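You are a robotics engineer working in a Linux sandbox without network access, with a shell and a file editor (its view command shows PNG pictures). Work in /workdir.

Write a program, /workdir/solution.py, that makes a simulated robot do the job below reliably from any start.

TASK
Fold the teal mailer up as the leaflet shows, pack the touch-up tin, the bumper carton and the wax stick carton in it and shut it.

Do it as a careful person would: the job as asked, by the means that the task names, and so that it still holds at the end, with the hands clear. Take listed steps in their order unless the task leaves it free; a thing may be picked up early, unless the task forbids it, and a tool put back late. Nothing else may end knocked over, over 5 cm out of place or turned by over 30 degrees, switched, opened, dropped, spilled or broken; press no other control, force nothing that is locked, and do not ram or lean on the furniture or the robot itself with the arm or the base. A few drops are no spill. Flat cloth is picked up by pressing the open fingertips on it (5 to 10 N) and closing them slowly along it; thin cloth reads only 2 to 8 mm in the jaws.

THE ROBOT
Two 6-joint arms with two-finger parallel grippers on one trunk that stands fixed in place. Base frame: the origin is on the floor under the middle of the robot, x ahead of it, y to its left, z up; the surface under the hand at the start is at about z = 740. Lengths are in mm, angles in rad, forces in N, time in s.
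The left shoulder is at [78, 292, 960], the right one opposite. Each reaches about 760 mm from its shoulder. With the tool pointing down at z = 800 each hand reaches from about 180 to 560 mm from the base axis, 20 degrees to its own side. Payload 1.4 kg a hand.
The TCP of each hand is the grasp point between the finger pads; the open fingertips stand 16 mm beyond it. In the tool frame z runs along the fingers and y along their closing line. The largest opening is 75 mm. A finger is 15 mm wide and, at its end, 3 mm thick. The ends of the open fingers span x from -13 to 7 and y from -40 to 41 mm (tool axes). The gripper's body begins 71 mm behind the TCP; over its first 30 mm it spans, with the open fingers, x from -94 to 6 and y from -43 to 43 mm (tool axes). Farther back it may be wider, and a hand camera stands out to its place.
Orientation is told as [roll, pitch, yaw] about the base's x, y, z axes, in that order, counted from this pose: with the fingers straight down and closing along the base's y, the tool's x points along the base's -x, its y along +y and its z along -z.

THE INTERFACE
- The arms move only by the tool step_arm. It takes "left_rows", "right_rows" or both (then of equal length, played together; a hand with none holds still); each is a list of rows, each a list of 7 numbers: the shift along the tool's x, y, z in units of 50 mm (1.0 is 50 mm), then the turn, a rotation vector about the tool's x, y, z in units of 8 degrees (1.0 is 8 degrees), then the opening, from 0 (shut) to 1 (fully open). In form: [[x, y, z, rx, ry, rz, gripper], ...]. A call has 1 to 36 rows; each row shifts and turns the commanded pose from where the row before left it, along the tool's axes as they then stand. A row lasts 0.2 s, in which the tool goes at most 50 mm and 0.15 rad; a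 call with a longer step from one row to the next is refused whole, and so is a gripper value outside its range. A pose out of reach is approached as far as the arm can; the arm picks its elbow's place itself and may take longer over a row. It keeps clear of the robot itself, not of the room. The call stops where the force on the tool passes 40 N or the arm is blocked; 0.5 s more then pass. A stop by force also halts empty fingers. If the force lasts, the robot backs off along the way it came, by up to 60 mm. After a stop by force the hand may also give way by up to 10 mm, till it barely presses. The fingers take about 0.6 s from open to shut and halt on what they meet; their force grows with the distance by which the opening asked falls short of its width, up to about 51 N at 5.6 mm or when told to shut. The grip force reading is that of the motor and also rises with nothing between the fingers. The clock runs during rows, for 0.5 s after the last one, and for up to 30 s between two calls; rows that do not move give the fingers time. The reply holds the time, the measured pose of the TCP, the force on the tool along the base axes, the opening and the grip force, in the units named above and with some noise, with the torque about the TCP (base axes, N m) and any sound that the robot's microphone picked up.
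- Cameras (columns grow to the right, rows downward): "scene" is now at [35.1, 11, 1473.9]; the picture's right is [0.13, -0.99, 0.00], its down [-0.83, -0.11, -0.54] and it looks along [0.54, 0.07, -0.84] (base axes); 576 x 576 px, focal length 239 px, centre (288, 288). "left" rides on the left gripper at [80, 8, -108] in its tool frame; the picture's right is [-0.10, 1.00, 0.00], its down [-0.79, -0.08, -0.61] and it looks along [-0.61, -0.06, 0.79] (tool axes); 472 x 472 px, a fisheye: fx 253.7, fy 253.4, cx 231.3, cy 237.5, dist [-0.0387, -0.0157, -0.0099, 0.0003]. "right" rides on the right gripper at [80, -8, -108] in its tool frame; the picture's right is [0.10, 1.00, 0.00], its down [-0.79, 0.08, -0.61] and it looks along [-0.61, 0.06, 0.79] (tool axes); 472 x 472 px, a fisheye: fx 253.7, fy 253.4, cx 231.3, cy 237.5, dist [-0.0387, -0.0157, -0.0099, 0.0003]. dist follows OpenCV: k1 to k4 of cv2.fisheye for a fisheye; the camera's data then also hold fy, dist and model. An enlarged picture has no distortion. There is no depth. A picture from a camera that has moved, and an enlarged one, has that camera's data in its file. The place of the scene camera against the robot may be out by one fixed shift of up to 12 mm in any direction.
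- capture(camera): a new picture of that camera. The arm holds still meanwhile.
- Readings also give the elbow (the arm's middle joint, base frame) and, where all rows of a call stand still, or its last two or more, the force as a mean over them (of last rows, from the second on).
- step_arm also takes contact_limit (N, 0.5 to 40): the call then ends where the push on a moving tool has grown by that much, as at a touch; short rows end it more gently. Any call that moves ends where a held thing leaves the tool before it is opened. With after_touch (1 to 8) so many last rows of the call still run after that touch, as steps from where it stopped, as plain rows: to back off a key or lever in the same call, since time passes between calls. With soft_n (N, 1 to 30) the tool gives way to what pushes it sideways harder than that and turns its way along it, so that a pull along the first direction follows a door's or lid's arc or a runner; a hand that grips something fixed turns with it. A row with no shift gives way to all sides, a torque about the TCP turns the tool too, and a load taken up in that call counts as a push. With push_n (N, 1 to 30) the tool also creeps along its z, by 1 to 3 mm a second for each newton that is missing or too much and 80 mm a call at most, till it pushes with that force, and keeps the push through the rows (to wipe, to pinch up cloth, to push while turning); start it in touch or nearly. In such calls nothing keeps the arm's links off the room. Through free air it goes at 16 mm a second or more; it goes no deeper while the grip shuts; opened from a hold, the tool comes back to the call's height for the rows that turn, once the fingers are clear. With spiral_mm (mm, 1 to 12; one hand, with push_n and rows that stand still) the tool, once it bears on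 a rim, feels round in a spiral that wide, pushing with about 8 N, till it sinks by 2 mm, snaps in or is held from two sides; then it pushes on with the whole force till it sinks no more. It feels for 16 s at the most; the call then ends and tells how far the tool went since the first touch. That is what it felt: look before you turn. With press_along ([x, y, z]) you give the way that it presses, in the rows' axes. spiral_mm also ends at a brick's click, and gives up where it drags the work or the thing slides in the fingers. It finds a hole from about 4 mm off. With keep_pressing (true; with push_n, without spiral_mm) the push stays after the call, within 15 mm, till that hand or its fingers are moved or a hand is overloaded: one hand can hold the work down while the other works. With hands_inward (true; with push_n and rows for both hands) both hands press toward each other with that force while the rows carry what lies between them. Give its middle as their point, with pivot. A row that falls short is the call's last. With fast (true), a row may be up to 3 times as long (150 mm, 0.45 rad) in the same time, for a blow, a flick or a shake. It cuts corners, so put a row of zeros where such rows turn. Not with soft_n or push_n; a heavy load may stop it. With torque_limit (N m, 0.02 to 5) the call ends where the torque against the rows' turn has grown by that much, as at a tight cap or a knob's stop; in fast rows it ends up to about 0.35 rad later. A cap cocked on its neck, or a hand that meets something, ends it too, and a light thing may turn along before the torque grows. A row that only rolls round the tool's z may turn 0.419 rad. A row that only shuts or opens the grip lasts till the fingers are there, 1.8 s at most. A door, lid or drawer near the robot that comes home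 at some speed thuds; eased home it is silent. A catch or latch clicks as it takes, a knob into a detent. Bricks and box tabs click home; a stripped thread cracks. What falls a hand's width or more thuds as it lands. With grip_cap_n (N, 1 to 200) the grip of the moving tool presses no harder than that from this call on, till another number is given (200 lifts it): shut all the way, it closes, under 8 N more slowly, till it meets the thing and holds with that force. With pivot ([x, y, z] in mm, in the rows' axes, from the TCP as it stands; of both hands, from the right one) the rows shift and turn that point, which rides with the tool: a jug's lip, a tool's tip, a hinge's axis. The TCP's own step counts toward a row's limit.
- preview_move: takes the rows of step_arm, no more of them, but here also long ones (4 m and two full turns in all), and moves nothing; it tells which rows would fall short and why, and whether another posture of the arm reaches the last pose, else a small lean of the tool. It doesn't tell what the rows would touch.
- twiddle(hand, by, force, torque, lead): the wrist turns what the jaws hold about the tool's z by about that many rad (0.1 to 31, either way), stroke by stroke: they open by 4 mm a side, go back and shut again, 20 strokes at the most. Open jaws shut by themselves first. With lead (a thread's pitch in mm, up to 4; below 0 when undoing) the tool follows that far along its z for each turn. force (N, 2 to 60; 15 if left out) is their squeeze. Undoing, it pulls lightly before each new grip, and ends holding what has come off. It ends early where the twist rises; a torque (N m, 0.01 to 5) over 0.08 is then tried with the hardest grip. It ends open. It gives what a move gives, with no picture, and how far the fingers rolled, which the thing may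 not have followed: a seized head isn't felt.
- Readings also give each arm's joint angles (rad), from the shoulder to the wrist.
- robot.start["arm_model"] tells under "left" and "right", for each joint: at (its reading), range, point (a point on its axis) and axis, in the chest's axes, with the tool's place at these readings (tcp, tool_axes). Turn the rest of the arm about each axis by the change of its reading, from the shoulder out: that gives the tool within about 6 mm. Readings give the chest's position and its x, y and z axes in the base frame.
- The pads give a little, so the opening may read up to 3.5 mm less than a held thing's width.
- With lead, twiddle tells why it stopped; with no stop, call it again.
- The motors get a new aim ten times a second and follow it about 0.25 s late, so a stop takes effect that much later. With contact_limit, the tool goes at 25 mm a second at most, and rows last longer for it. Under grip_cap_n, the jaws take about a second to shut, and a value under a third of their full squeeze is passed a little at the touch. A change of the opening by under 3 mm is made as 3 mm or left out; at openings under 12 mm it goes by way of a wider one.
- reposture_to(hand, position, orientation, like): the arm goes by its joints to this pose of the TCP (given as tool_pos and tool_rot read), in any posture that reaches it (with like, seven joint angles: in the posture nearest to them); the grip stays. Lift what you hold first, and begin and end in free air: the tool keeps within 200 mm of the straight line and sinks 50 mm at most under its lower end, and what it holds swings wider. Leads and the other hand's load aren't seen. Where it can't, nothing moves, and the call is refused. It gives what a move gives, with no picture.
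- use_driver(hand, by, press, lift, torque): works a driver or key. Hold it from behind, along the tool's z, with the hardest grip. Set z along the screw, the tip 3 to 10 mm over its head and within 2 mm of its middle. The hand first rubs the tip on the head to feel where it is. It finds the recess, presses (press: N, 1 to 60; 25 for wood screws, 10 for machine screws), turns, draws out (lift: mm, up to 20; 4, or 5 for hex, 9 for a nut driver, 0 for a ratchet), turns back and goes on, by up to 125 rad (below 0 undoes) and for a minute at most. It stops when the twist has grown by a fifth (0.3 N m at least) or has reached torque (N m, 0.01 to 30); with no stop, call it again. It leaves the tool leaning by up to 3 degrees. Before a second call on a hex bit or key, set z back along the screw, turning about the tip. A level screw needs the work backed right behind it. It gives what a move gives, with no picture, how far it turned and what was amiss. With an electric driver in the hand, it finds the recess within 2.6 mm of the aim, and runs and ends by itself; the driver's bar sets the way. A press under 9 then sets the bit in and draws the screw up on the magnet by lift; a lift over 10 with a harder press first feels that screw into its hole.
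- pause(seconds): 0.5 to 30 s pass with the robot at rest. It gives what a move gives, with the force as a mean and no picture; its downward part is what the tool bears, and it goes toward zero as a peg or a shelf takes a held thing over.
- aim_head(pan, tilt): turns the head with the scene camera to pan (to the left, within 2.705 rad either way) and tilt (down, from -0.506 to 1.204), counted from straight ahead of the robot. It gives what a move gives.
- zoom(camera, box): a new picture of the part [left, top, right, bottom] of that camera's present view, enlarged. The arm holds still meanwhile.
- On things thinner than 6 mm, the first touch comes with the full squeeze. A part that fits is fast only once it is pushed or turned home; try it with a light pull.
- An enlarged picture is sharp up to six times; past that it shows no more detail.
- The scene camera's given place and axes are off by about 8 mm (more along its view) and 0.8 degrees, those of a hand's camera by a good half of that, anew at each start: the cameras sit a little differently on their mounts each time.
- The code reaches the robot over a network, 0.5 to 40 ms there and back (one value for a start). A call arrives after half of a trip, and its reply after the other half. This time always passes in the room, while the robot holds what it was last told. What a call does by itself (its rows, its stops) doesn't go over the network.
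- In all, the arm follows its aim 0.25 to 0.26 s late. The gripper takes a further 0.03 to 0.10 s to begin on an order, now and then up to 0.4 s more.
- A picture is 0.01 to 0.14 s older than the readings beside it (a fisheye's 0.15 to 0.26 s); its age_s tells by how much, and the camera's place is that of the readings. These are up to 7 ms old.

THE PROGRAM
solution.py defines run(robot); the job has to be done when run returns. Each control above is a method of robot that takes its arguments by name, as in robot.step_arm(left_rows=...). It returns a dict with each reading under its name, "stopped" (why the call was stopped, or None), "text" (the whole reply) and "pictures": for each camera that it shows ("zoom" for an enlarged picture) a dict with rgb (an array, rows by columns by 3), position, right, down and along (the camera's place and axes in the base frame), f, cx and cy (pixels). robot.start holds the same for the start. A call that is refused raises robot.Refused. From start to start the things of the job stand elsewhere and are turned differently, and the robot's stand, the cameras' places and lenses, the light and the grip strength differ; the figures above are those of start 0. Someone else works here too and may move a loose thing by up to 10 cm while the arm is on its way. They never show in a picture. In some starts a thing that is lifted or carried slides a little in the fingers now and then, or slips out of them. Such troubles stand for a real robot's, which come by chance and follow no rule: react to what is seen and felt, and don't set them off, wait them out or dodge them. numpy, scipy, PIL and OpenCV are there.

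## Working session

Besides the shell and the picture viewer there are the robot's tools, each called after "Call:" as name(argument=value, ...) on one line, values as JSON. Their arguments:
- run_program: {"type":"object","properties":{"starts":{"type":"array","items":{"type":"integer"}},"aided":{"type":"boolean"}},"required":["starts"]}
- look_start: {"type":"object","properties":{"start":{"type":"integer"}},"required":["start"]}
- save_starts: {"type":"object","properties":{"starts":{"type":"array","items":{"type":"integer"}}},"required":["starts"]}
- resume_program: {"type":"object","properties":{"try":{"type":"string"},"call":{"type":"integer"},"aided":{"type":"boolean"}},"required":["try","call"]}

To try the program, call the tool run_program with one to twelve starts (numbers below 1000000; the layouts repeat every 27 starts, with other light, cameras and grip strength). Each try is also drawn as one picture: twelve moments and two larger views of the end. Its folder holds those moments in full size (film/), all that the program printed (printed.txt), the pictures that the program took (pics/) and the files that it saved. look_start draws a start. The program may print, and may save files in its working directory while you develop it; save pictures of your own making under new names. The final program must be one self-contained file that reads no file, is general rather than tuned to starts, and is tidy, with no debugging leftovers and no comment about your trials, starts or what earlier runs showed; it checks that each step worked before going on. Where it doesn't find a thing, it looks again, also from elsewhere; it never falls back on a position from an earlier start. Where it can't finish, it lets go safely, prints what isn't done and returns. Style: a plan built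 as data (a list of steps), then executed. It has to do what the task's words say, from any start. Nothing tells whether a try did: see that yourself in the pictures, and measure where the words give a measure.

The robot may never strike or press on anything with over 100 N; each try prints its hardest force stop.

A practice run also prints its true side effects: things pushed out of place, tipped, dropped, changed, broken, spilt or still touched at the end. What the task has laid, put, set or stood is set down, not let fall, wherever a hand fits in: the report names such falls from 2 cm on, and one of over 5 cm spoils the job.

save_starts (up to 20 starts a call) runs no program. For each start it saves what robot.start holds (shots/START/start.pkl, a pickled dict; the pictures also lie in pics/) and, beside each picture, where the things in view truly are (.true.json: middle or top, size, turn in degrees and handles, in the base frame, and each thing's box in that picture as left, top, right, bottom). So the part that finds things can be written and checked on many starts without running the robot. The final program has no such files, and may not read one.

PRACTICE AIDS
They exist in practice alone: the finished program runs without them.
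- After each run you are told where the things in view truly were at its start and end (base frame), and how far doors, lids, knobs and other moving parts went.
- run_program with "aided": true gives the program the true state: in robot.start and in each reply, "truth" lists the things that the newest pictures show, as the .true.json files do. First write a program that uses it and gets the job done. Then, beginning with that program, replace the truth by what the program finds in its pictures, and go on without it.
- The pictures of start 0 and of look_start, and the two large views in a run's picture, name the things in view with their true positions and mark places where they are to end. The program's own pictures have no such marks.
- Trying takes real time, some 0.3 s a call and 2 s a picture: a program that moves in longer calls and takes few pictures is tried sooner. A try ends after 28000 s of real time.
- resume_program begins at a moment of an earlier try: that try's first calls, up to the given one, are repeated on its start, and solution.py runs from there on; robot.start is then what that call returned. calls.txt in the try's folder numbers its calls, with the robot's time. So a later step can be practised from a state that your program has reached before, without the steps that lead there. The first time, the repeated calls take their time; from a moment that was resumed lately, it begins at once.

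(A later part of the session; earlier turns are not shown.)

```bash
cd /workdir && cat src/1_geometry.py src/2_mailer.py src/3_vision.py
```

```text
"""Folds the teal mailer, packs the tin and the two cartons in it and shuts it.

The mailer is modelled as stiff panels joined by creases. Fitting that model to the teal outline in a picture gives
the mailer's place, the angles of its creases and the errors of the arm that carries the camera. One hand holds the
mailer while the other bends a panel past its goal, so that it springs back to a right angle. PLAN, at the end, lists
the steps and the check of each; after trouble the robot lets go, looks afresh and repeats what is not done.

Lengths are in mm, forces in N and angles in degrees (joint angles in rad). The mailer's frame has its origin under
the middle of the base, with u to the right, v towards the lid and z up. Moves are written for the right hand; the
left hand takes their mirror image.
"""
import contextlib
import itertools
import math
import re
from collections import Counter, namedtuple

import cv2
import numpy as np
from numpy.linalg import inv, norm
from scipy.linalg import block_diag
from scipy.ndimage import binary_propagation, map_coordinates
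from scipy.optimize import least_squares
from scipy.spatial.transform import Rotation

DEG = np.pi / 180
TABLE = 740
HANDS = ('left', 'right')
SIDE = {'left': -1, 'right': 1}
OTHER = {'left': 'right', 'right': 'left'}


class Trouble(Exception):
    """A step has not gone as planned."""


# ---- Geometry ----

DOWNWARD = np.diag([-1., 1., -1.])  # the tool's axes when it points straight down


def vec(*values):
    return np.array(values, float)


def cos_sin(angle):
    return vec(math.cos(angle * DEG), math.sin(angle * DEG))


def wrap(angle):
    return (angle + 180) % 360 - 180


def sweep(start, end, count):
    """`count` even steps from `start`, which is left out, to `end`."""
    return np.linspace(start, end, count + 1)[1:]


def mirror(hand):
    return vec(SIDE[hand], 1, 1)


def skew(a):
    return np.array([[0, -a[2], a[1]], [a[2], 0, -a[0]], [-a[1], a[0], 0]])


def rotation(rotvec):
    angle = norm(rotvec)
    K = skew(rotvec / max(angle, 1e-12))
    return np.eye(3) + math.sin(angle) * K + (1 - math.cos(angle)) * K @ K


def rotvec_of(X):
    return Rotation.from_matrix(X[:3, :3]).as_rotvec()


def turn(axis, angle):
    return rotation(np.eye(3)['xyz'.index(axis)] * angle * DEG)


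def from_axes(axes):
    """The rotation that is nearest to three rounded axes."""
    return Rotation.from_matrix(np.array(axes, float).T).as_matrix()


def aim(camera, lean=0, towards=0):
    """A tool orientation: its camera stands at one azimuth, and its fingers lean from straight down towards another."""
    c, s = cos_sin(towards)
    return rotation(vec(s, -c, 0) * lean * DEG) @ turn('z', camera - 180) @ DOWNWARD


def pose(R=np.eye(3), p=(0, 0, 0)):
    X = np.eye(4)
    X[:3, :3], X[:3, 3] = R, p
    return X


def apply(X, points):
    return np.asarray(points, float) @ X[:3, :3].T + X[:3, 3]


def blend(X, Y, t):
    return pose(X[:3, :3] @ rotation(t * rotvec_of(inv(X) @ Y)), X[:3, 3] + t * (Y[:3, 3] - X[:3, 3]))


def flat(x, y, yaw):
    """The pose of something that lies on the table."""
    return pose(turn('z', yaw), (x, y, TABLE))


def yaw_of(X):
    return math.atan2(X[1, 0], X[0, 0]) / DEG


def close(X, Y, distance, angle):
    return norm(X[:2, 3] - Y[:2, 3]) < distance and abs(wrap(yaw_of(X) - yaw_of(Y))) < angle


def cuboid(xs, ys, zs):
    return np.array(list(itertools.product(xs, ys, zs)), float)


def cylinder(a, b, radius, sides=8):
    a, b = vec(*a), vec(*b)
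    axis = (b - a) / norm(b - a)
    e = np.cross(axis, (.3, .5, .8))
    ring = np.array([cos_sin(360 * i / sides) for i in range(sides)]) @ (e, np.cross(axis, e)) * radius / norm(e)
    return np.vstack([a + ring, b + ring])


DESK = flat(0, 0, -90)  # the table in front of the robot, with axes like those of a mailer that lies square to it


# ---- The mailer ----

Panel = namedtuple('Panel', 'parent crease outward outline')
HALF_CARD = 1.35  # half the card's thickness


def mirrored(outline):
    return [(-u, v) for u, v in outline[::-1]]


def blank():
    """The panels as they lie in the flat blank: each has a point on its crease and the direction from there into it."""
    def both(outline):
        return outline + mirrored(outline)

    notch = [(6, -116), (10, -120), (11, -125.3)]
    corner = [(88, 276), (86, 285.5), (81, 292.5), (74, 296.5), (66, 298)]
    tabs = [(247.5, -42), (251, -40), (251, -20), (247.5, -18), (247.5, 18), (251, 20), (251, 40), (247.5, 42)]
    curve = [(100, 128.8), (110, 132.6), (120, 138.3), (130, 146.8), (140, 157.5)]
    panels = {
        'base': Panel(None, (0, 0), (0, 1), both([(103.4, -56.4), (103.4, 56.5)])),
        'front': Panel('base', (0, -56.4), (0, -1), [(0, -114.5)] + both(notch + [(100, -125.3), (100, -56.4)])),
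        'back': Panel('base', (0, 56.5), (0, 1), both([(100, 56.5), (100, 125.5)])),
        'lid': Panel('back', (0, 125.5), (0, 1), both([(92.4, 125.5), (92.4, 235)])),
        'tuck': Panel('lid', (0, 235), (0, 1), both([(88, 235)] + corner)),
    }
    right_side = (
        ('front ear', 'front', [(100, -123.5), (129, -121.5), (153, -107), (153, -64), (149.5, -60.3), (100, -60.3)]),
        ('back ear', 'back', [(100, 60.3), (149.5, 60.3), (153, 64), (153, 107), (129, 121.5), (100, 123.5)]),
        ('outer', 'base', [(103.4, -57), (110, -58), (172.2, -58), (172.2, 58), (110, 58), (103.4, 57)]),
        ('top', 'outer', [(172.2, -56), (179.2, -54), (179.2, 54), (172.2, 56)]),
        ('inner', 'top', [(179.2, -54), (247.5, -51), *tabs, (247.5, 51), (179.2, 54)]),
        ('wing', 'lid', [(92.4, 128), *curve, (152.5, 174), (152.5, 207.5), (92.4, 229)]),
    )
    for hand, side in SIDE.items():
        for name, parent, outline in right_side:
            panels[f'{hand} {name}'] = Panel(parent if parent in panels else f'{hand} {parent}',
                                             (side * outline[0][0], 0), (side, 0),
                                             outline if side > 0 else mirrored(outline))
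    return panels


PANELS = blank()
CREASES = list(PANELS)[1:]  # a crease has the name of the panel beyond it
CORNERS = {name: np.array([(u, v, 0) for u, v in panel.outline], float) for name, panel in PANELS.items()}
OUTLINE = np.vstack(list(CORNERS.values()))
SLOTS = [np.array([(95, 18), (100, 18), (100, 42), (95, 42)]) * (su, sv) for su in (1, -1) for sv in (1, -1)]


def sided(hand, values):
    """Completes names such as 'wing' with the hand's side."""
    return {name if name in PANELS else f'{hand} {name}': x for name, x in values.items()}


def crease_axis(name):
    u, v = PANELS[name].outward
    return vec(v, -u, 0)


def fold(angles):
    """For each panel, the pose that takes its points from the flat blank into the folded mailer."""
    poses = {'base': pose(p=(0, 0, HALF_CARD))}
    for name in CREASES:
        R, point = rotation(crease_axis(name) * angles.get(name, 0) * DEG), vec(*PANELS[name].crease, 0)
        poses[name] = poses[PANELS[name].parent] @ pose(R, point - R @ point)
    return poses


def hangs_on(name, crease):
    return name == crease or name != 'base' and hangs_on(PANELS[name].parent, crease)


def raster(name):
    """A panel's area in the flat blank, on a grid of 1 mm."""
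    corners = np.round((CORNERS[name][:, :2] + 310) * 8).astype(np.int32)
    return cv2.fillPoly(np.zeros((620, 620), np.uint8), [corners], 1, shift=3)


def cell(points):
    index = np.clip(points[..., :2] + 310.5, 0, 619).astype(int)
    return index[..., 1], index[..., 0]


def rim_points():
    """Points along the panels' edges and the slots, each with the number of its panel and its outward normal."""
    rows = []
    for number, (name, panel) in enumerate(PANELS.items()):
        for loop, sign in [(np.array(panel.outline), 1)] + [(slot, -1) for slot in SLOTS if name == 'base']:
            ends = np.roll(loop, -1, 0)
            sign *= np.sign(np.sum(loop[:, 0] * ends[:, 1] - loop[:, 1] * ends[:, 0]))
            for a, b in zip(loop, ends):
                length = norm(b - a)
                along, count = (b - a) / length, max(1, int((length - 3) / 4)) * (length >= 6)
                for i in range(count):
                    u, v = a + along * ((i + .5) / count * (length - 3) + 1.5)
                    if not (abs(u) > 246 and 16 < abs(v) < 44):  # the tabs vanish in the slots
                        rows.append((number, u, v, 0, sign * along[1], -sign * along[0], 0))
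    rows = np.array(rows)
    return rows[:, 0].astype(int), rows[:, 1:4], rows[:, 4:]


MOVED_BY = np.array([[hangs_on(name, crease) for crease in CREASES] for name in PANELS])
AREAS = np.array([raster(name) for name in PANELS])
RIM_PANEL, RIM_POINT, RIM_NORMAL = rim_points()
RIM_IS_CUT = ~AREAS.any(0)[cell(RIM_POINT + 1.6 * RIM_NORMAL)] | (np.abs(RIM_POINT[:, :2]) < (101, 45)).all(1)


def ray_hits(poses, points):
    """For each panel and each ray from the origin through a point: the share of the way at which they meet, or inf."""
    into = inv(poses)
    origin, ray = into[:, None, :3, 3], np.einsum('kij,nj->kni', into[:, :3, :3], points)
    share = -origin[..., 2] / (ray[..., 2] + 1e-12)
    on_panel = AREAS[(np.arange(len(poses))[:, None], *cell(origin + share[..., None] * ray))] > 0
    return np.where(on_panel & (share > 0), share, np.inf)


# ---- Seeing the mailer ----

Rim = namedtuple('Rim', 'panel points pixels normals')
Fit = namedtuple('Fit', 'pose twist covariance angles spread seen matched')
CELL = 4
TABLE_GRID = np.stack(np.meshgrid(np.arange(0, 1000, CELL), np.arange(-700, 700, CELL), TABLE, indexing='ij'), -1)[:, :, 0]


def camera_pose(picture):
    return pose(from_axes([picture['right'], picture['down'], picture['along']]), picture['position'])


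class View:
    """A picture with its camera. Pixels that may show the given parts of the robot are not `free`."""

    def __init__(self, picture, place, far_parts=(), near_parts=()):
        self.pose, self.rgb, self.dist = place, picture['rgb'], picture.get('dist')
        self.focal, self.centre = vec(picture['f'], picture.get('fy', picture['f'])), vec(picture['cx'], picture['cy'])
        self.smooth = cv2.GaussianBlur(self.rgb.astype(np.float32), (0, 0), .7)
        red, green = self.smooth[..., 0], self.smooth[..., 1]
        self.chroma = green - red
        hue = self.chroma / (green + red + 10)
        self.teal = np.clip((hue - .05) / .2, 0, 1)
        grey = ((hue > -.09) & (hue < .14) | (self.smooth.max(2) < 14)).astype(np.uint8)
        grey = cv2.morphologyEx(grey, cv2.MORPH_OPEN, np.ones((5, 5)))
        robot = grey & cv2.dilate(self.cover(far_parts), np.ones((25, 25))) | self.cover(near_parts)
        self.free = cv2.dilate(robot, np.ones((7, 7))) == 0
        if self.dist is not None:
            rows, columns = np.indices(hue.shape)
            self.free &= np.hypot(columns - self.centre[0], rows - self.centre[1]) < 1.02 * self.focal[0]

    def project(self, points):
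        """The pixels of points that are given in the camera's frame."""
        if self.dist is None:
            return self.centre + self.focal * points[..., :2] / np.maximum(points[..., 2:], 1)
        radius = norm(points[..., :2], axis=-1, keepdims=True) + 1e-9
        angle = np.arctan2(radius, points[..., 2:])
        stretch = np.polyval([*self.dist[::-1], 1], np.minimum(angle, 1.3) ** 2)
        return self.centre + self.focal * points[..., :2] / radius * angle * stretch

    def pixels(self, points):
        return self.project(apply(inv(self.pose), points))

    def on_table(self, pixels, height):
        rays = (pixels - self.centre) / self.focal
        if self.dist is not None:
            rays = cv2.fisheye.undistortPoints(rays[:, None], np.eye(3), vec(*self.dist))[:, 0]
        rays = rays @ self.pose[:3, :2].T + self.pose[:3, 2]
        return self.pose[:3, 3] + rays * (TABLE + height - self.pose[2, 3]) / np.minimum(rays[:, 2:], -.05)

    def cover(self, bodies):
        """The pixels that convex bodies cover."""
        mask = np.zeros(self.rgb.shape[:2], np.uint8)
        for corners in bodies:
            corners = apply(inv(self.pose), corners)
            points = (corners[:, None] + corners).reshape(-1, 3) / 2
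            pixels = np.clip(self.project(points[points[:, 2] > 15]), -3000, 3000).astype(np.int32)
            if len(pixels) > 2:
                cv2.fillConvexPoly(mask, cv2.convexHull(pixels), 1)
        return mask

    @staticmethod
    def sample(image, pixels, outside=0):
        return map_coordinates(image, [pixels[..., 1] - .5, pixels[..., 0] - .5], order=1, cval=outside)

    def usable(self, pixels):
        index, size = np.floor(pixels).astype(int), np.array(self.free.shape[::-1])
        column, row = np.moveaxis(np.clip(index, 0, size - 1), -1, 0)
        return ((index > 2) & (index < size - 3)).all(-1) & self.free[row, column]

    def rectified(self, image, grid=TABLE_GRID):
        """The image's values at a grid of points in the room; 0 where they are hidden."""
        points = apply(inv(self.pose), grid)
        pixels = self.project(points)
        shown = self.usable(pixels) & (points[..., 2] > .3 * norm(points, axis=-1))
        return (self.sample(image.astype(np.float32), pixels) * shown).astype(np.float32)

    def rim(self, panels, chosen=True):
        """The edge points that should show, for the panels' poses in the camera's frame."""
        index = np.nonzero(np.broadcast_to(chosen, RIM_PANEL.shape))[0]
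        X = panels[RIM_PANEL[index]]
        face, origin = X[:, :3, 2], X[:, :3, 3]
        near_face = -np.sign(np.sum(face * origin, 1))[:, None] * face * HALF_CARD
        points = np.einsum('nij,nj->ni', X[:, :3, :3], RIM_POINT[index]) + origin + near_face
        outward = np.einsum('nij,nj->ni', X[:, :3, :3], RIM_NORMAL[index])
        pixels = self.project(points)
        normals = (self.project(points + .1 * np.cross(face, outward)) - pixels)[:, ::-1] * (1, -1)
        normals /= norm(normals, axis=1, keepdims=True) + 1e-12
        normals *= np.sign(np.sum(normals * (self.project(points + .1 * outward) - pixels), 1))[:, None]
        distance = norm(points, axis=1)
        hits = ray_hits(panels, points)
        hits[RIM_PANEL[index], np.arange(len(index))] = np.inf
        shown = ((1 - hits.min(0)) * distance < 2) & (points[:, 2] > .3 * distance)
        # Against other card an edge shows only by its brown cut face.
        pixel_size, facing = distance / self.focal[0], -np.sum(outward * points, 1) / distance
        beside = outward + points * (facing / distance)[:, None]
        beside *= (3.5 * pixel_size / (norm(beside, axis=1) + 1e-9))[:, None]
        on_card = ray_hits(panels, points + beside).min(0) < np.inf
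        shown &= ~on_card | RIM_IS_CUT[index] & (2 * HALF_CARD * facing > 1.2 * pixel_size)
        return Rim(RIM_PANEL[index][shown], points[shown], pixels[shown], normals[shown])

    def contrast(self, pixels, normals):
        """How clearly teal ends at these pixels, from 0 to 1."""
        inner, outer = (self.sample(self.chroma, pixels + side * normals) for side in (-2.5, 2.5))
        return np.clip((inner - outer) / (np.abs(inner) + 6), 0, 1) * self.sample(self.teal, pixels - 2.5 * normals)

    def match(self, pixels, normals, reach):
        """How far along its normal the teal ends at each pixel, and whether it does within `reach`."""
        offsets = np.arange(-reach - 2.5, reach + 2.51, .5)
        line = pixels[:, None] + offsets[:, None] * normals[:, None]
        chroma, teal = self.sample(self.chroma, line), self.sample(self.teal, line)
        j = np.arange(5, len(offsets) - 5)
        drop = np.clip((chroma[:, j - 4] - chroma[:, j + 4]) / (np.abs(chroma[:, j - 4]) + 6), 0, 1)
        drop *= teal[:, j - 5] * self.usable(line[:, j])
        before, slope, after = (chroma[:, k - 1] - chroma[:, k + 1] for k in (j - 1, j, j + 1))
        merit = drop * (drop > .3) * (slope >= np.maximum(before, after)) * (slope > 1)
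        k, i = j[(merit * (1 - .5 * np.abs(offsets[j]) / reach)).argmax(1)], np.arange(len(pixels))
        excess = chroma[i, k] - (chroma[i, k - 4] + chroma[i, k + 4]) / 2
        fine = np.clip(excess / np.maximum(chroma[i, k - 1] - chroma[i, k + 1], 1e-3), -1, 1)
        return offsets[k] + fine, merit.max(1) > 0


def panel_poses(mailer, angles):
    return mailer @ np.array(list(fold(angles).values()))


def refine(view, expected, covariance, angles, slack, start=None):
    """Fits the model to the picture's edges.

    `expected` is the mailer's pose in the camera's frame and `covariance` that of its twist; `slack` tells how many
    degrees each crease may differ from `angles`. The fit begins at the pose `start`, if one is given.
    """
    n, current = len(CREASES), expected if start is None else start
    prior = block_diag(np.diag([(slack.get(name, .01) * DEG) ** -2 for name in CREASES]), inv(covariance))
    offset = current @ inv(expected)
    change, fitted = np.r_[np.zeros(n), offset[:3, 3], rotvec_of(offset)], angles
    for reach in (20, 12, 8, 5, 3, 3):
        panels = panel_poses(current, fitted)
        rim = view.rim(panels)
        lit = view.sample(view.smooth[..., 1], rim.pixels - 2.5 * rim.normals) > 10
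        seen = rim.panel[view.usable(rim.pixels) & lit]
        error, found = view.match(rim.pixels, rim.normals, reach)
        error, (panel, points, pixels, normals) = error[found], (x[found] for x in rim)
        slope = np.stack([np.sum((view.project(points + .1 * e) - pixels) * normals, 1) / .1 for e in np.eye(3)], 1)
        swings = [np.cross(points - apply(X, (*PANELS[name].crease, 0)), slope) @ X[:3, :3] @ crease_axis(name)
                  for name, X in zip(CREASES, panels[1:])]
        J = np.c_[MOVED_BY[panel] * np.stack(swings, 1), slope, np.cross(points, slope)]
        step = np.zeros(n + 6)
        for softness in (2, 1, 1, 1, 1):
            outlier = 1 + ((error - J @ step) / max(reach / 4, .8) / softness) ** 2
            weight = outlier ** (-1 if reach > 4 else -2) / max(reach / 2, 1.5) ** 2
            information = J.T @ (J * weight[:, None]) + prior
            step = np.linalg.solve(information, J.T @ (weight * error) - prior @ change)
        change += step
        fitted = {name: angles[name] + x / DEG for name, x in zip(CREASES, change)}
        current = pose(rotation(step[n + 3:]), step[n:n + 3]) @ current
    spread, names = inv(information), np.array(list(PANELS))
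    return Fit(current, change[n:], spread[n:, n:], fitted, dict(zip(CREASES, np.sqrt(np.diag(spread)) / DEG)),
               Counter(names[seen]), Counter(names[panel[np.abs(error - J @ step) < 1.3]]))


def agreement(fit):
    """The share of the expected edge points that the picture bears out."""
    return fit.matched.total() / max(fit.seen.total(), 90)


def edge_merit(view, panels, crease):
    """How well the picture shows the edges of all that hangs on a crease."""
    rim = view.rim(panels, MOVED_BY[RIM_PANEL, CREASES.index(crease)])
    contrast = np.max([view.contrast(rim.pixels + shift * rim.normals, rim.normals) for shift in (-2, 0, 2)], 0)
    return np.sum((contrast - .35)[view.usable(rim.pixels)])


def best_fit(view, mailer, covariance, angles, slack, other_place=None):
    """The best of the fits that begin as expected, at another place, and with other angles of the loose creases."""
    expected, start = inv(view.pose) @ mailer, None
    fit = refine(view, expected, covariance, angles, slack)
    if other_place is not None:
        other = refine(view, expected, covariance, angles, slack, inv(view.pose) @ other_place)
        if other.matched.total() > fit.matched.total():
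            fit, start = other, inv(view.pose) @ other_place
    for name in CREASES:
        if slack[name] > 3 and fit.matched[name] < .7 * fit.seen[name] + 4:
            low, high = angles[name] - 4 * slack[name], angles[name] + 4 * slack[name]
            trials = np.arange(max(low, -3 if angles[name] >= 0 else -70), min(high, 178), 2.5)
            likeliest = max(trials, key=lambda x: edge_merit(view, panel_poses(fit.pose, {**fit.angles, name: x}), name))
            other = refine(view, expected, covariance, {**angles, name: likeliest}, slack, start)
            if other.matched.total() > fit.matched.total() + 3:
                fit, angles = other, {**angles, name: likeliest}
    return fit


def search(view, angles, near=None, reach=150, turning=180):
    """The mailer's rough pose: where its outline covers the most teal and the least of anything else."""
    half, eye = 85, view.pose[:3, 3]
    teal = view.rectified(2 * view.teal - 1)
    if near is None:
        near = flat(*TABLE_GRID[np.unravel_index(cv2.blur(np.maximum(teal, 0), (50, 50)).argmax(), teal.shape)][:2], 0)
    allowed, padded = norm(TABLE_GRID - near[:3, 3], axis=-1) < reach, np.pad(teal, half)
    outlines = [apply(X, CORNERS[name]) for name, X in fold(angles).items()]
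    best, most = None, 100
    for yaw in yaw_of(near) + np.arange(-turning, turning, 3):
        shape = np.zeros((2 * half + 1,) * 2, np.float32)
        for outline in outlines:
            corners = apply(flat(*near[:2, 3], yaw), outline)
            shadow = eye + (corners - eye) * (eye[2] - TABLE) / np.maximum(eye[2] - corners[:, 2:], 30)
            cv2.fillPoly(shape, [np.round((shadow - near[:3, 3])[:, 1::-1] / CELL + half).astype(np.int32)], 1)
        score = cv2.matchTemplate(padded, shape, cv2.TM_CCORR) * allowed
        if score.max() > most:
            best, most = flat(*TABLE_GRID[np.unravel_index(score.argmax(), score.shape)][:2], yaw), score.max()
    return best


def postures(crease):
    """Angles to try for a crease, together with those of the creases that run on from it."""
    hand, _, kind = crease.rpartition(' ')
    if kind == 'outer':
        return [sided(hand, {'outer': outer, 'top': .45 * bend, 'inner': .55 * bend})
                for outer in range(0, 91, 10) for bend in range(0, 181, 12)]
    if kind == 'lid':
        return [{'lid': lid, 'tuck': tuck} for lid in range(0, 91, 10) for tuck in range(0, 91, 15)]
    angles = {'ear': range(-45, 110, 9), 'wing': range(-18, 110, 9), 'front': range(0, 100, 9), 'back': range(0, 100, 9)}
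    return [{crease: angle} for angle in angles.get(kind, ())]


def rescan(views, mailer, angles, creases):
    """The angles of creases that may stand anywhere: each in turn is set where the outline best covers the teal."""
    gains = [(2 * view.teal - 1) * view.free * (norm(mailer[:3, 3] - view.pose[:3, 3]) / view.focal[0]) ** 2
             for view in views]  # in square millimetres

    def merit(trial):
        panels = [apply(mailer @ X, CORNERS[name]) for name, X in fold(trial).items()]
        total = -100 * sum(abs(trial[name] - angles[name]) ** .5 for name in creases)
        for view, gain in zip(views, gains):
            mask = np.zeros(gain.shape, np.uint8)
            for corners in panels:
                outline = np.linspace(corners, np.roll(corners, -1, 0), 3, endpoint=False, axis=1).reshape(-1, 3)
                cv2.fillPoly(mask, [np.clip(view.pixels(outline), -3000, 3000).astype(np.int32)], 1)
            total += cv2.mean(gain, mask)[0] * cv2.countNonZero(mask)
        return total

    best = dict(angles)
    for name in 2 * creases:
        best = max([best] + [{**best, **trial} for trial in postures(name)], key=merit)
    for name in creases:
        best = max(({**best, name: best[name] + change} for change in (0, -3, 3, -6, 6)), key=merit)
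    return best


# ---- Seeing the other things ----

SIZES = {'tin': (54, 54, 22), 'wax stick carton': (80, 28, 19), 'bumper carton': (70, 45, 20)}
FAN = np.array([cos_sin(angle) for angle in np.arange(0, 360, 11.25)]).T


def tints(view):
    """The logarithms of red, green and blue, measured against those of the wooden table top."""
    colours = np.log(view.smooth + 5)
    red, green, blue = colours.transpose(2, 0, 1)
    wood = view.free & (red > green) & (red - green < .4) & (green - blue > .2)
    return (colours - np.median(colours[wood if wood.any() else view.free], 0)).transpose(2, 0, 1)


def colour_mask(view, name):
    red, green, blue = tints(view)
    if name == 'tin':
        return cv2.morphologyEx(((blue - red > .3) & view.free).astype(np.uint8), cv2.MORPH_OPEN, np.ones((5, 5)))
    tint = (red - green) / .33 if name == 'bumper carton' else (green - blue) / .22 * (np.abs(red - green) < .28)
    strong, weak = (cv2.medianBlur(((tint > least) & view.free).astype(np.uint8), 3) for least in (1, .55))
    return cv2.morphologyEx(binary_propagation(strong, mask=weak).astype(np.uint8), cv2.MORPH_CLOSE, np.ones((13, 13)))


def fit_item(view, name, hull):
    """The pose on the table at which a thing best fills an outline in the picture, and the misfit that is left."""
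    length, width, height = SIZES[name]
    shape = (cylinder((0, 0, height - 1), (0, 0, height), length / 2 - 3, 16) if name == 'tin' else
             cuboid((-length / 2, length / 2), (-width / 2, width / 2), (0, height)))
    middle = view.on_table(hull, shape[:, 2].mean()).mean(0)
    scale, extent = view.focal[0] / norm(middle - view.pose[:3, 3]), (hull @ FAN).max(0)

    def gaps(x):
        return np.r_[((view.pixels(apply(flat(*x[:3]), shape)) @ FAN).max(0) + x[3] - extent) / scale, x[3]]

    fits = [least_squares(gaps, vec(*middle[:2], yaw, 0), loss='soft_l1', max_nfev=25)
            for yaw in ((0,) if name == 'tin' else (0, 45, 90, 135))]
    fit = min(fits, key=lambda f: f.cost)
    return flat(*fit.x[:3]), (np.abs(fit.fun).mean() * scale + max(abs(fit.x[3]) - 2, 0)) / (1 + 1.5 * scale)


def find_item(view, name, near=None):
    """The pose of the tin or a carton on the table, from the outline of its colour; None if it does not show."""
    (red, green, blue), mask, length = tints(view), colour_mask(view, name), SIZES[name][0]
    best, least = None, 2 if near is None else 3.5
    for contour in cv2.findContours(mask, cv2.RETR_EXTERNAL, cv2.CHAIN_APPROX_NONE)[0]:
        hull = cv2.convexHull(contour)[:, 0] + .5
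        ground = view.on_table(hull, 15)[:, :2]
        middle, size = (ground.min(0) + ground.max(0)) / 2, norm(np.ptp(ground, axis=0))
        if len(contour) < 25 or not (.7 * length < size < 2.6 * length and 150 < middle[0] < 850 and abs(middle[1]) < 680):
            continue
        x, y, w, h = cv2.boundingRect(contour)
        patch = np.s_[y:y + h, x:x + w]
        printed = np.ptp(np.percentile(green[patch][mask[patch] > 0], (10, 95))) > .6 and green[patch].max() > -.4
        if name == 'tin' and (not printed or view.teal[patch].mean() > .3):
            continue
        ring = hull.mean(0) + 1.7 * (contour[:, 0] - hull.mean(0))
        on_wood = np.mean((np.abs(view.sample(blue - red, ring, 9)) < .25) & (view.sample(green, ring) > -.9))
        if on_wood > .4 if near is None else norm(middle - near[:2, 3]) < 160:
            place, error = fit_item(view, name, hull)
            if error < least:
                best, least = place, error
    return best


def find_in_box(view, mailer, name):
    """The points (u, v) of a thing's top that show between the walls of the box; None if it is not there."""
    grid = np.stack(np.meshgrid(np.arange(-93, 94), np.arange(-28, 54), SIZES[name][2] + 3), -1)[:, :, 0]
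    mask = colour_mask(view, name)
    if name == 'tin':  # its label is bluer than the card
        _, green, blue = tints(view)
        mask = blue - green > np.median((blue - green)[view.teal > .9]) + .2
    mask = (view.rectified(mask, apply(mailer, grid)) > .5).astype(np.uint8)
    mask = cv2.morphologyEx(cv2.morphologyEx(mask, cv2.MORPH_OPEN, np.ones((3, 3))), cv2.MORPH_CLOSE, np.ones((17, 17)))
    _, labels, stats, _ = cv2.connectedComponentsWithStats(mask)
    areas = stats[1:, cv2.CC_STAT_AREA]
    return grid[labels == 1 + areas.argmax()][:, :2] if areas.max(initial=0) > 400 else None


def find_leaflet(view):
    """How far ahead the foot of the leaflet stands; None if it does not show."""
    red, _, blue = tints(view)
    paper = (view.rectified((blue - red > .35) & (red > -.25)) > .5).astype(np.uint8)
    paper = cv2.morphologyEx(paper, cv2.MORPH_OPEN, np.ones((1, 12)))
    paper *= (TABLE_GRID[..., 0] > 450) & (np.abs(TABLE_GRID[..., 1]) < 400)
    rows = np.nonzero(paper.sum(1) > 10)[0]
    return CELL * rows[0] if len(rows) else None
```

```bash
cd /workdir && cat src/4_robot.py
```

```text
# ---- The arms ----

TIP = vec(2, 0, 16)  # the end of the shut fingers, in the tool's frame
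OPEN = 75
FINGERTIP = vec(5.3, 39, 14.6)  # the corner of an open finger that the hand's camera sees, and its outlines in pixels
FINGERTIP_OUTLINES = {-1: [(-19, 27), (-2.2, 1.3), (0, 0), (2.4, 1.5), (6.7, 17), (7.2, 40)],
                      1: [(0, 40), (-2.9, 8), (-2.3, 1.5), (0, 0), (2.3, 1.3), (22, 28.5)]}


class Chain:
    """The kinematics of an arm, with errors of its joints' readings (`bias`) and of its place (`shift`)."""

    def __init__(self, model, chest):
        self.joints = [i for i, (low, high) in enumerate(model['range']) if high > low]
        self.zero, self.limits, points, axes = (np.array(model[key])[self.joints]
                                                for key in ('at', 'range', 'point', 'axis'))
        self.points, self.axes = points + chest, axes / norm(axes, axis=1)[:, None]
        self.tool = pose(from_axes(model['tool_axes']), np.add(model['tcp'], chest))
        self.bias, self.shift = np.zeros(6), np.zeros(3)

    def span(self, below, above):
        """The readings between which the joints stay so many degrees from their stops, as read and in truth."""
        low, high = self.limits.T
        return low + below * DEG - np.minimum(self.bias, 0), high - above * DEG - np.maximum(self.bias, 0)

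    def forward(self, q):
        """The tool's pose, its Jacobian and a point on each joint's axis."""
        X, axes, points = pose(p=self.shift), [], []
        for axis, point, angle in zip(self.axes, self.points, q + self.bias - self.zero):
            axes.append(X[:3, :3] @ axis)
            points.append(apply(X, point))
            R = rotation(axis * angle)
            X = X @ pose(R, point - R @ point)
        X, axes, points = X @ self.tool, np.array(axes), np.array(points)
        return X, np.vstack([np.cross(axes, X[:3, 3] - points).T, axes.T]), points

    def inverse(self, goal, q, tip=(0, 0, 0), limited=True):
        """Joint angles for a pose and the error left. Out of reach, the point `tip` keeps its place and the tool leans."""
        low, high = self.span(vec(3, 3, 27, 3, 3, 3), 3) if limited else (q - 9, q + 9)
        q, weights = np.clip(q, low, high), vec(1, 1, 1, 40, 40, 40)
        for _ in range(60):
            X, J, _ = self.forward(q)
            error = np.r_[apply(goal, tip) - apply(X, tip), rotvec_of(goal @ inv(X))]
            J = np.vstack([J[:3] - skew(X[:3, :3] @ tip) @ J[3:], J[3:]]) * weights[:, None]
            for _ in range(4):
                step = np.linalg.solve(J.T @ J + np.eye(6), J.T @ (weights * error))
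                stuck = (q <= low) & (step < 0) | (q >= high) & (step > 0)
                if not stuck.any():
                    break
                J[:, stuck] = 0
            q = np.clip(q + step * min(1, .3 / (np.abs(step).max() + 1e-12)), low, high)
            if np.abs(step).max() < 1e-4:
                break
        return q, norm(np.r_[error[:3], error[3:] / DEG])


def hand_parts(hand, gap):
    """The gripper as convex bodies in the tool's frame."""
    side = -SIDE[hand]
    sections = [cuboid(xs, (gap / 2, gap / 2 + thickness), (z,)) for xs, thickness, z in
                (((-2, 5), 3, 16), ((-32, 6), 10, -28), ((-62, 6), 24, -57), ((-82, 6), 24, -57), ((-82, 6), 24, -71))]
    fingers = [np.vstack(sections[k:k + 2]) * (1, sign, 1) for sign in (1, -1) for k in (0, 1, 3)]
    body = [cuboid((-88, 5), (-43, 43), (-68, -88)), cylinder((-43.5, 0, -88), (-43.5, 0, -190), 29)]
    camera = [cylinder((-20, 0, -132), (85, 8 * side, -118), 6, 4),
              cuboid((-12, 12), (-12, 12), (-24, 0)) @ turn('y', -37.7).T + (80, 8 * side, -108)]
    return fingers + body, camera + [cuboid((-94, -65), (-13, 13), (-85, -112))]


class Way:
    """A waypoint of the right hand; the left hand takes its mirror image.

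    The tool's point `tip` goes to `at`, by `step` in a row at most. There the tool has the orientation `R` and the
    opening `gap` (None: as before) and exerts `force`, and the card's `creases` should have the given angles.
    """

    def __init__(self, at, R, gap=None, force=(0, 0, 0), tip=TIP, creases=None, step=25):
        self.at, self.R, self.gap, self.force, self.tip = vec(*at), R, gap, vec(*force), vec(*tip)
        self.creases, self.step = creases or {}, step

    def moved(self, shift, step=25):
        return Way(self.at + shift, self.R, self.gap, tip=self.tip, step=step)

    def of(self, hand):
        """The pose of the tip, the tip in the tool's frame and the force, for this hand."""
        across, tool = mirror(hand), vec(1, SIDE[hand], 1)
        return pose(across[:, None] * self.R * tool, self.at * across), self.tip * tool, self.force * across


class Arm:
    """One arm. Its soft joints are sent ahead of their goal by what friction, weight and the wanted force take."""

    STIFFNESS = vec(80, 80, 80, 12, 10, 10) * 1000  # N mm per rad

    def __init__(self, hand, start):
        self.hand, side = hand, -SIDE[hand]
        self.motors, self.chain = (Chain(start['arm_model'][hand], start['chest position']) for _ in range(2))
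        self.mount = pose(from_axes([(-.097 * side, .995, 0), (-.787, -.077 * side, -.612), (-.609, -.06 * side, .791)]),
                          (80, 8 * side, -108))
        self.calibrated = False
        self.read(start)
        self.home = self.goal = self.q
        self.sent, self.opening, self.tip = self.now, self.gap, TIP
        self.lead, self.load = np.zeros(6), np.zeros(3)

    @property
    def now(self):
        return self.chain.forward(self.q)[0]

    @property
    def wanted(self):
        return self.chain.forward(self.goal)[0]

    def read(self, reply):
        R = Rotation.from_euler('xyz', reply[f'{self.hand}_tool_rot']).as_matrix() @ DOWNWARD
        rough = np.array(reply[f'{self.hand}_joint angles'])[self.motors.joints]
        self.q = self.motors.inverse(pose(R, reply[f'{self.hand}_tool_pos']), rough, limited=False)[0]
        self.gap = reply[f'{self.hand}_finger_gap']
        self.force, self.torque = vec(*reply[f'{self.hand}_wrist_force']), 1000 * vec(*reply[f'{self.hand}_torque'])

    def off_centre(self):
        """How far from the middle between the fingers the force on them acts, in the right hand's terms."""
        return np.cross(self.force, self.torque) @ self.now[:3, 1] * SIDE[self.hand] / (self.force @ self.force + 1)

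    def lag(self):
        """How far each joint trails its command when it turns down and when it turns up."""
        X, J, points = self.chain.forward(self.goal)
        torque = np.zeros(6)
        for centre, mass, n in ((apply(X, (-35, 0, -110)), 1, 6), (points[3], .6, 3), (points[2], .9, 2)):
            torque[:n] += mass * 9.81e-3 * np.sum(np.cross(centre - points, (0, 0, -1)) * J[3:].T, 1)[:n]
        friction = vec(8.2, 6.7, 9.4, 13.6, 14.7, 14.3) + vec(0, 2.6, 2.3, 7.7, 15.8, 0) * np.abs(torque)
        sag = vec(0, .6, .3, 3.5, 11.4, 0) * torque
        return (-friction - sag) / 1000, (friction - sag) / 1000

    def command(self):
        """The pose and the opening to send for the present goal."""
        X, J, _ = self.chain.forward(self.goal)
        torque = J.T @ np.r_[self.load, np.cross(X[:3, :3] @ self.tip, self.load)]
        q = np.clip(self.goal + self.lead + torque / self.STIFFNESS, *self.chain.span(.6, .6))
        return self.motors.forward(q)[0], self.opening

    def follow(self, X):
        """Takes a pose as the new goal and gives its command."""
        before, self.goal = self.goal, self.chain.inverse(X, self.goal, self.tip)[0]
        (low, high), lead = self.lag(), self.lead + 8 * (self.goal - before)
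        self.lead = np.where(self.goal > before, np.minimum(lead, high), np.maximum(lead, low))
        return self.command()

    def trim(self):
        """Gives a command that makes up for what the joints still miss of their goal."""
        error, (low, high) = self.goal - self.q, self.lag()
        lead = np.select([error > .0012, error < -.0012],
                         [np.maximum(self.lead + error, high), np.minimum(self.lead + error, low)], self.lead)
        self.lead = np.clip(lead, 2 * low, 2 * high)
        return self.command()

    def halt(self):
        """Takes the place where the arm has stopped as its goal."""
        self.goal, self.load = self.q, np.zeros(3)
        self.lead = self.motors.inverse(self.sent, self.q, limited=False)[0] - self.q

    def parts(self, q=None, gap=None):
        """The arm as convex bodies: those that its own camera sees, and the others, with the upper arm last."""
        X, J, points = self.chain.forward(self.q if q is None else q)
        seen, unseen = ([apply(X, part) for part in parts] for parts in hand_parts(self.hand, self.gap if gap is None else gap))
        wrist, pitch_axis, yaw_axis = apply(X, (-43.5, 0, -185)), J[3:, 3], J[3:, 4]
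        out = yaw_axis * np.sign((wrist - points[3]) @ yaw_axis)
        return seen, unseen + [cylinder(wrist + 32 * out, wrist + 92 * out, 36) + 6 * X[:3, 2],
                               cylinder(wrist - 45 * out, wrist + 45 * out, 25),
                               cylinder(points[3] - 33 * pitch_axis, points[3] + 33 * pitch_axis, 33),
                               cylinder(points[2], points[3], 30), cylinder(points[1], points[2], 35)]

    def parts_at(self, way, frame):
        """The corners of the forearm and hand at a waypoint; None if that is out of reach or too near the stand."""
        X, tip, _ = way.of(self.hand)
        q, error = self.chain.inverse(frame @ X @ pose(p=-tip), self.home, tip)
        corners = np.vstack(sum(self.parts(q, OPEN), [])[:-1])
        return corners if error < 1 and not ((corners[:, 0] < 197) & (corners[:, 2] < 920)).any() else None

    def calibrate(self, picture):
        """Corrects the camera's place on the hand by where it shows the open fingertips."""
        view, side = View(picture, self.mount), -SIDE[self.hand]
        shade = np.log(cv2.GaussianBlur(view.rgb[..., 1].astype(np.float32), (0, 0), .6) + 10)
        tips, pixels, clearness = np.array([FINGERTIP * (1, sign, 1) for sign in (-1, 1)]), [], []
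        for sign, pixel in zip((-1, 1), view.pixels(tips)):
            points, normals = [], []
            for a, b in itertools.pairwise(np.array(FINGERTIP_OUTLINES[sign * side]) * (side, 1)):
                count = int(min(norm(b - a) / 2 + 3, 10))
                points += [a + (b - a) * (i + .5) / count for i in range(count)]
                normals += [(b - a)[::-1] * (side, -side) / norm(b - a)] * count
            for span, step in ((20, 1), (1, .1)):
                trials = pixel + np.array(list(itertools.product(np.arange(-span, span + .01, step), repeat=2)))
                edge = trials[:, None] + points
                score = np.clip(view.sample(shade, edge + normals) - view.sample(shade, edge - normals), -.2, .9).mean(1)
                pixel = trials[score.argmax()]
            pixels.append(pixel)
            clearness.append(score.max())
        fit = least_squares(lambda shift: (view.pixels(tips - shift) - pixels).ravel(), np.zeros(3))
        if min(clearness) > .25 and np.abs(fit.fun).max() < 1.5:
            self.mount, self.calibrated = pose(p=fit.x) @ self.mount, True


# ---- The robot and what it knows ----

class Bot:
    """Moves and looks. A Kalman filter holds the errors of the mailer's place (3) and of each arm (6 joints, 3 shifts)."""

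    def __init__(self, robot):
        self.robot = robot
        self.arms = {hand: Arm(hand, robot.start) for hand in HANDS}
        for hand, arm in self.arms.items():
            arm.calibrate(robot.start['pictures'][hand])
        self.head_error = np.eye(4)
        self.errors = np.zeros(21)
        self.covariance = np.diag(np.r_[1, 1, .01, np.tile(np.r_[vec(.7, 1, 1, 3, 3, 4) * DEG, 6, 4, 3], 2)] ** 2)
        self.mailer, self.angles = None, dict.fromkeys(CREASES, 0.)
        self.site = None  # where the mailer is to lie
        self.near_limit = self.far_limit = None  # the table is known to be free between these distances
        self.items, self.packed, self.latched = {}, set(), set()
        self.hold = self.carried = None
        self.clicks = 0

    def where(self, hand):
        """The hand's tip in the mailer's frame, in the right hand's terms."""
        arm = self.arms[hand]
        return apply(inv(self.mailer) @ arm.now, arm.tip) * mirror(hand)

    def miss(self, hand, frame=None):
        """How far the hand's tip is from its goal, in the right hand's terms."""
        arm, frame = self.arms[hand], self.mailer if frame is None else frame
        return (apply(arm.now, arm.tip) - apply(arm.wanted, arm.tip)) @ frame[:3, :3] * mirror(hand)

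    def angle(self, hand, crease):
        return self.angles[crease if crease in PANELS else f'{hand} {crease}']

    def shape(self, hand, panel, **creases):
        """The pose of a panel in the right hand's terms, with some creases at other angles than now."""
        name, = sided(hand, {panel: None})
        flip = pose(np.diag(mirror(hand)))
        return flip @ fold({**self.angles, **sided(hand, creases)})[name] @ flip

    def take(self, reply):
        self.clicks += str(reply.get('heard')).count('click')
        for arm in self.arms.values():
            arm.read(reply)

    def wait(self, seconds):
        self.take(self.robot.pause(seconds=seconds))

    def go(self, hand, *ways, **how):
        """Moves one hand, or 'both' alike, through waypoints."""
        self.move({h: ways for h in HANDS if hand in (h, 'both')}, **how)

    def move(self, paths, frame=None, settle=1, trim=0, **options):
        """Moves the hands through their waypoints in step, rests for `settle` rows and trims up to `trim` times."""
        frame, commands = self.mailer if frame is None else frame, {hand: [] for hand in paths}
        for ways in zip(*paths.values()):
            legs, rows = [], 1
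            for hand, way in zip(paths, ways):
                arm = self.arms[hand]
                X, arm.tip, force = way.of(hand)
                start, end = arm.wanted @ pose(p=arm.tip), frame @ X
                rows = max(rows, math.ceil(norm(end[:3, 3] - start[:3, 3]) / way.step - .01),
                           math.ceil(norm(rotvec_of(inv(start) @ end)) / DEG / 6 - .01))
                legs.append((arm, start, end, arm.opening if way.gap is None else way.gap, frame[:3, :3] @ force))
                self.angles.update(sided(hand, way.creases))
            for arm, start, end, gap, force in legs:
                for t, opening, load in zip(sweep(0, 1, rows), sweep(arm.opening, gap, rows), sweep(arm.load, force, rows)):
                    arm.opening, arm.load = opening, load
                    commands[arm.hand].append(arm.follow(blend(start, end, t) @ pose(p=-arm.tip)))
        self.send({hand: rows + rows[-1:] * settle for hand, rows in commands.items()}, **options)
        for _ in range(trim):
            if astray := [hand for hand in paths if norm(self.miss(hand, frame)) > 1]:
                self.send({hand: [self.arms[hand].trim()] * 2 for hand in astray})

    def send(self, commands, **options):
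        """Plays equally long lists of commanded poses and openings, as rows that the robot accepts."""
        done, count = 0, len(next(iter(commands.values())))
        while done < count:
            rows, sent, numbers = {h: [] for h in commands}, {h: [self.arms[h].sent] for h in commands}, []
            while done < count and len(numbers) < 36:
                moves = {hand: inv(sent[hand][-1]) @ commands[hand][done][0] for hand in commands}
                parts = math.ceil(max(max(norm(X[:3, 3]) / 49, norm(rotvec_of(X)) / .148, .1) for X in moves.values()))
                for hand, X in moves.items():
                    shift, twist = X[:3, 3] / parts, rotvec_of(X) / parts
                    sent[hand].append(sent[hand][-1] @ pose(rotation(twist), shift))
                    rows[hand].append(np.r_[shift / 50, twist / (8 * DEG), np.clip(commands[hand][done][1] / OPEN, 0, 1)].tolist())
                numbers.append(done)
                done += parts == 1
            reply = self.robot.step_arm(**{f'{hand}_rows': x for hand, x in rows.items()}, **options)
            self.take(reply)
            stop, fell_short, options = reply['stopped'] or '', self.note_sent(reply, sent), {}
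            if 'left the tool' in stop:  # card that springs from the fingers ends a call too, and slackens both arms
                done = min(numbers[int(re.search(r'row (\d+)', stop)[1]) - 1] + 1, count - 1)
                commands = {hand: commands.get(hand) or [arm.command()] * count for hand, arm in self.arms.items()}
            elif stop or fell_short:
                for hand in HANDS if stop else commands:
                    self.arms[hand].halt()
                raise Trouble('a hand was held up')

    def note_sent(self, reply, sent):
        """Keeps track of the pose that each arm was last told; true if a row fell short."""
        reports = {hand: re.search(r'row (\d+):.*?short by ([\d.]+) mm and ([\d.]+) rad',
                                   reply.get(f'{hand} hand out of reach, approached as far as the arm can', ''))
                   for hand in sent}
        last = min(int(report[1]) if report else len(sent[hand]) - 1 for hand, report in reports.items())
        for hand, report in reports.items():
            arm, (before, after) = self.arms[hand], sent[hand][last - 1:last + 1]
            if report and int(report[1]) == last:
                shift, twist = norm(after[:3, 3] - before[:3, 3]), norm(rotvec_of(inv(before) @ after)) + 1e-9
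                missing = float(report[2]) / shift if shift > 100 * twist else float(report[3]) / twist
                after = blend(before, after, max(1 - missing, 0))
            arm.sent = after
        if reply['stopped']:
            for arm in self.arms.values():
                arm.sent = arm.motors.forward(arm.q)[0]
        return any(reports.values())

    def reposture(self, hand, way, frame):
        """Sends an arm to a waypoint by its joints; whatever stopped it before, its command is then known again."""
        arm = self.arms[hand]
        X, arm.tip, arm.load = way.of(hand)
        arm.goal = arm.chain.inverse(frame @ X @ pose(p=-arm.tip), arm.home, arm.tip)[0]
        arm.lead = np.mean(arm.lag(), 0)
        sent, like = arm.command()[0], np.zeros(7)
        like[arm.motors.joints] = arm.goal
        orientation = Rotation.from_matrix(sent[:3, :3] @ DOWNWARD).as_euler('xyz')
        self.take(self.robot.reposture_to(hand=hand, position=sent[:3, 3].tolist(), orientation=orientation.tolist(),
                                          like=like.tolist()))
        arm.sent = sent

    def view(self, hand):
        """A new picture from a hand's camera."""
        arm, picture = self.arms[hand], self.robot.capture(camera=hand)['pictures'][hand]
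        if not arm.calibrated and arm.gap > OPEN - 1:
            arm.calibrate(picture)
        return View(picture, arm.now @ arm.mount, sum(self.arms[OTHER[hand]].parts(), []), arm.parts()[0])

    def head_view(self, centre, half_width):
        """A new enlarged picture from the head, of so many pixels to either side of a point."""
        whole = self.robot.capture(camera='scene')['pictures']['scene']
        u, v = View(whole, self.head_error @ camera_pose(whole)).pixels(centre)
        box = np.clip([u - half_width, v - half_width, u + half_width, v + half_width], 0, len(whole['rgb']))
        picture = self.robot.zoom(camera='scene', box=box.tolist())['pictures']['zoom']
        parts = [part for arm in self.arms.values() for part in sum(arm.parts(), [])]
        return View(picture, self.head_error @ camera_pose(picture), parts)

    def align_head(self, view):
        """Corrects the head camera's pose by where it shows the mailer."""
        fit = refine(view, inv(view.pose) @ self.mailer, np.diag(np.repeat([12, DEG], 3) ** 2), self.angles, self.slack())
        if agreement(fit) > .45:
            corrected = self.mailer @ inv(fit.pose)
            self.head_error, view.pose = corrected @ inv(view.pose) @ self.head_error, corrected

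    def slack(self):
        return {name: .5 if abs(angle) < 1 else 1 if name in self.fast() else 3 for name, angle in self.angles.items()}

    def fast(self):
        """The creases that latched side walls hold fast, with their angles."""
        held = {'outer': 90, 'top': 81, 'inner': 99, 'front ear': 90, 'back ear': 90, 'front': 89.5, 'back': 89}
        return {name: angle for hand in self.latched for name, angle in sided(hand, held).items()}

    def doubt(self, distance, angle):
        self.covariance[:3, :3] += np.diag(vec(distance, distance, angle * DEG) ** 2)

    def place(self, mailer):
        """Takes a rough pose for the mailer and forgets the last one."""
        self.mailer, self.covariance[:3], self.covariance[:, :3] = mailer, 0, 0
        self.doubt(15, 2)

    def look(self, hand, loose=(), moved=1.5, enough=.6):
        """Looks at the mailer with a hand's camera, and searches round it if it is not as expected."""
        if not self.observe(hand, self.view(hand), loose, moved, enough=enough):
            view, expected = self.view(hand), self.mailer
            found = search(view, self.angles, expected, 130, 30)
            if not (self.observe(hand, view, loose, 2 * moved, found, .75 * enough) and close(self.mailer, expected, 25, 8)):
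                raise Trouble('the mailer is not as expected')

    def observe(self, hand, view, loose=(), moved=1.5, start=None, enough=.45):
        """Corrects the mailer's place, its creases and the arm's errors by a picture; false if they do not fit it.

        `loose` tells by how many degrees some creases may be off, and `moved` how far the mailer may have slid.
        """
        arm, slack = self.arms[hand], {**self.slack(), **sided(hand, dict(loose))}
        own = slice(3, 12) if hand == 'left' else slice(12, 21)
        self.doubt(moved, moved / 3)
        tool, J, _ = arm.chain.forward(arm.q)
        back = view.pose[:3, :3].T

        def twist_about(point):
            return np.block([[back, -back @ skew(view.pose[:3, 3] - point)], [0 * back, back]])

        H = np.zeros((6, 21))
        H[:, :3] = twist_about(self.mailer[:3, 3])[:, [0, 1, 5]]
        H[:, own] = -twist_about(tool[:3, 3]) @ np.c_[J, np.eye(6, 3)]
        backlash = twist_about(apply(tool, TIP)) * np.repeat([1.3, .4 * DEG], 3)
        spread = H @ self.covariance @ H.T + backlash @ backlash.T
        fit = best_fit(view, self.mailer, spread, self.angles, slack, start)
        if agreement(fit) < enough:
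            return False
        gain = self.covariance @ H.T @ inv(spread)
        change = gain @ fit.twist
        self.covariance -= gain @ (spread - fit.covariance) @ gain.T
        self.errors += change
        self.mailer = flat(*(self.mailer[:2, 3] + change[:2]), yaw_of(self.mailer) + change[2] / DEG)
        for each, part in zip(self.arms.values(), change[3:].reshape(2, 9)):
            each.chain.bias, each.chain.shift = each.chain.bias + part[:6], each.chain.shift + part[6:]
        # Whatever the filter leaves unexplained is taken up by the shift, so that the tip is right where it is now.
        arm.chain.shift = self.errors[own][6:].copy()
        arm.chain.shift += apply(self.mailer @ inv(arm.mount @ fit.pose), arm.tip) - apply(arm.now, arm.tip)
        self.angles.update({name: fit.angles[name] for name in CREASES
                            if slack[name] > 1 and fit.spread[name] < .7 * slack[name]})
        return True
```

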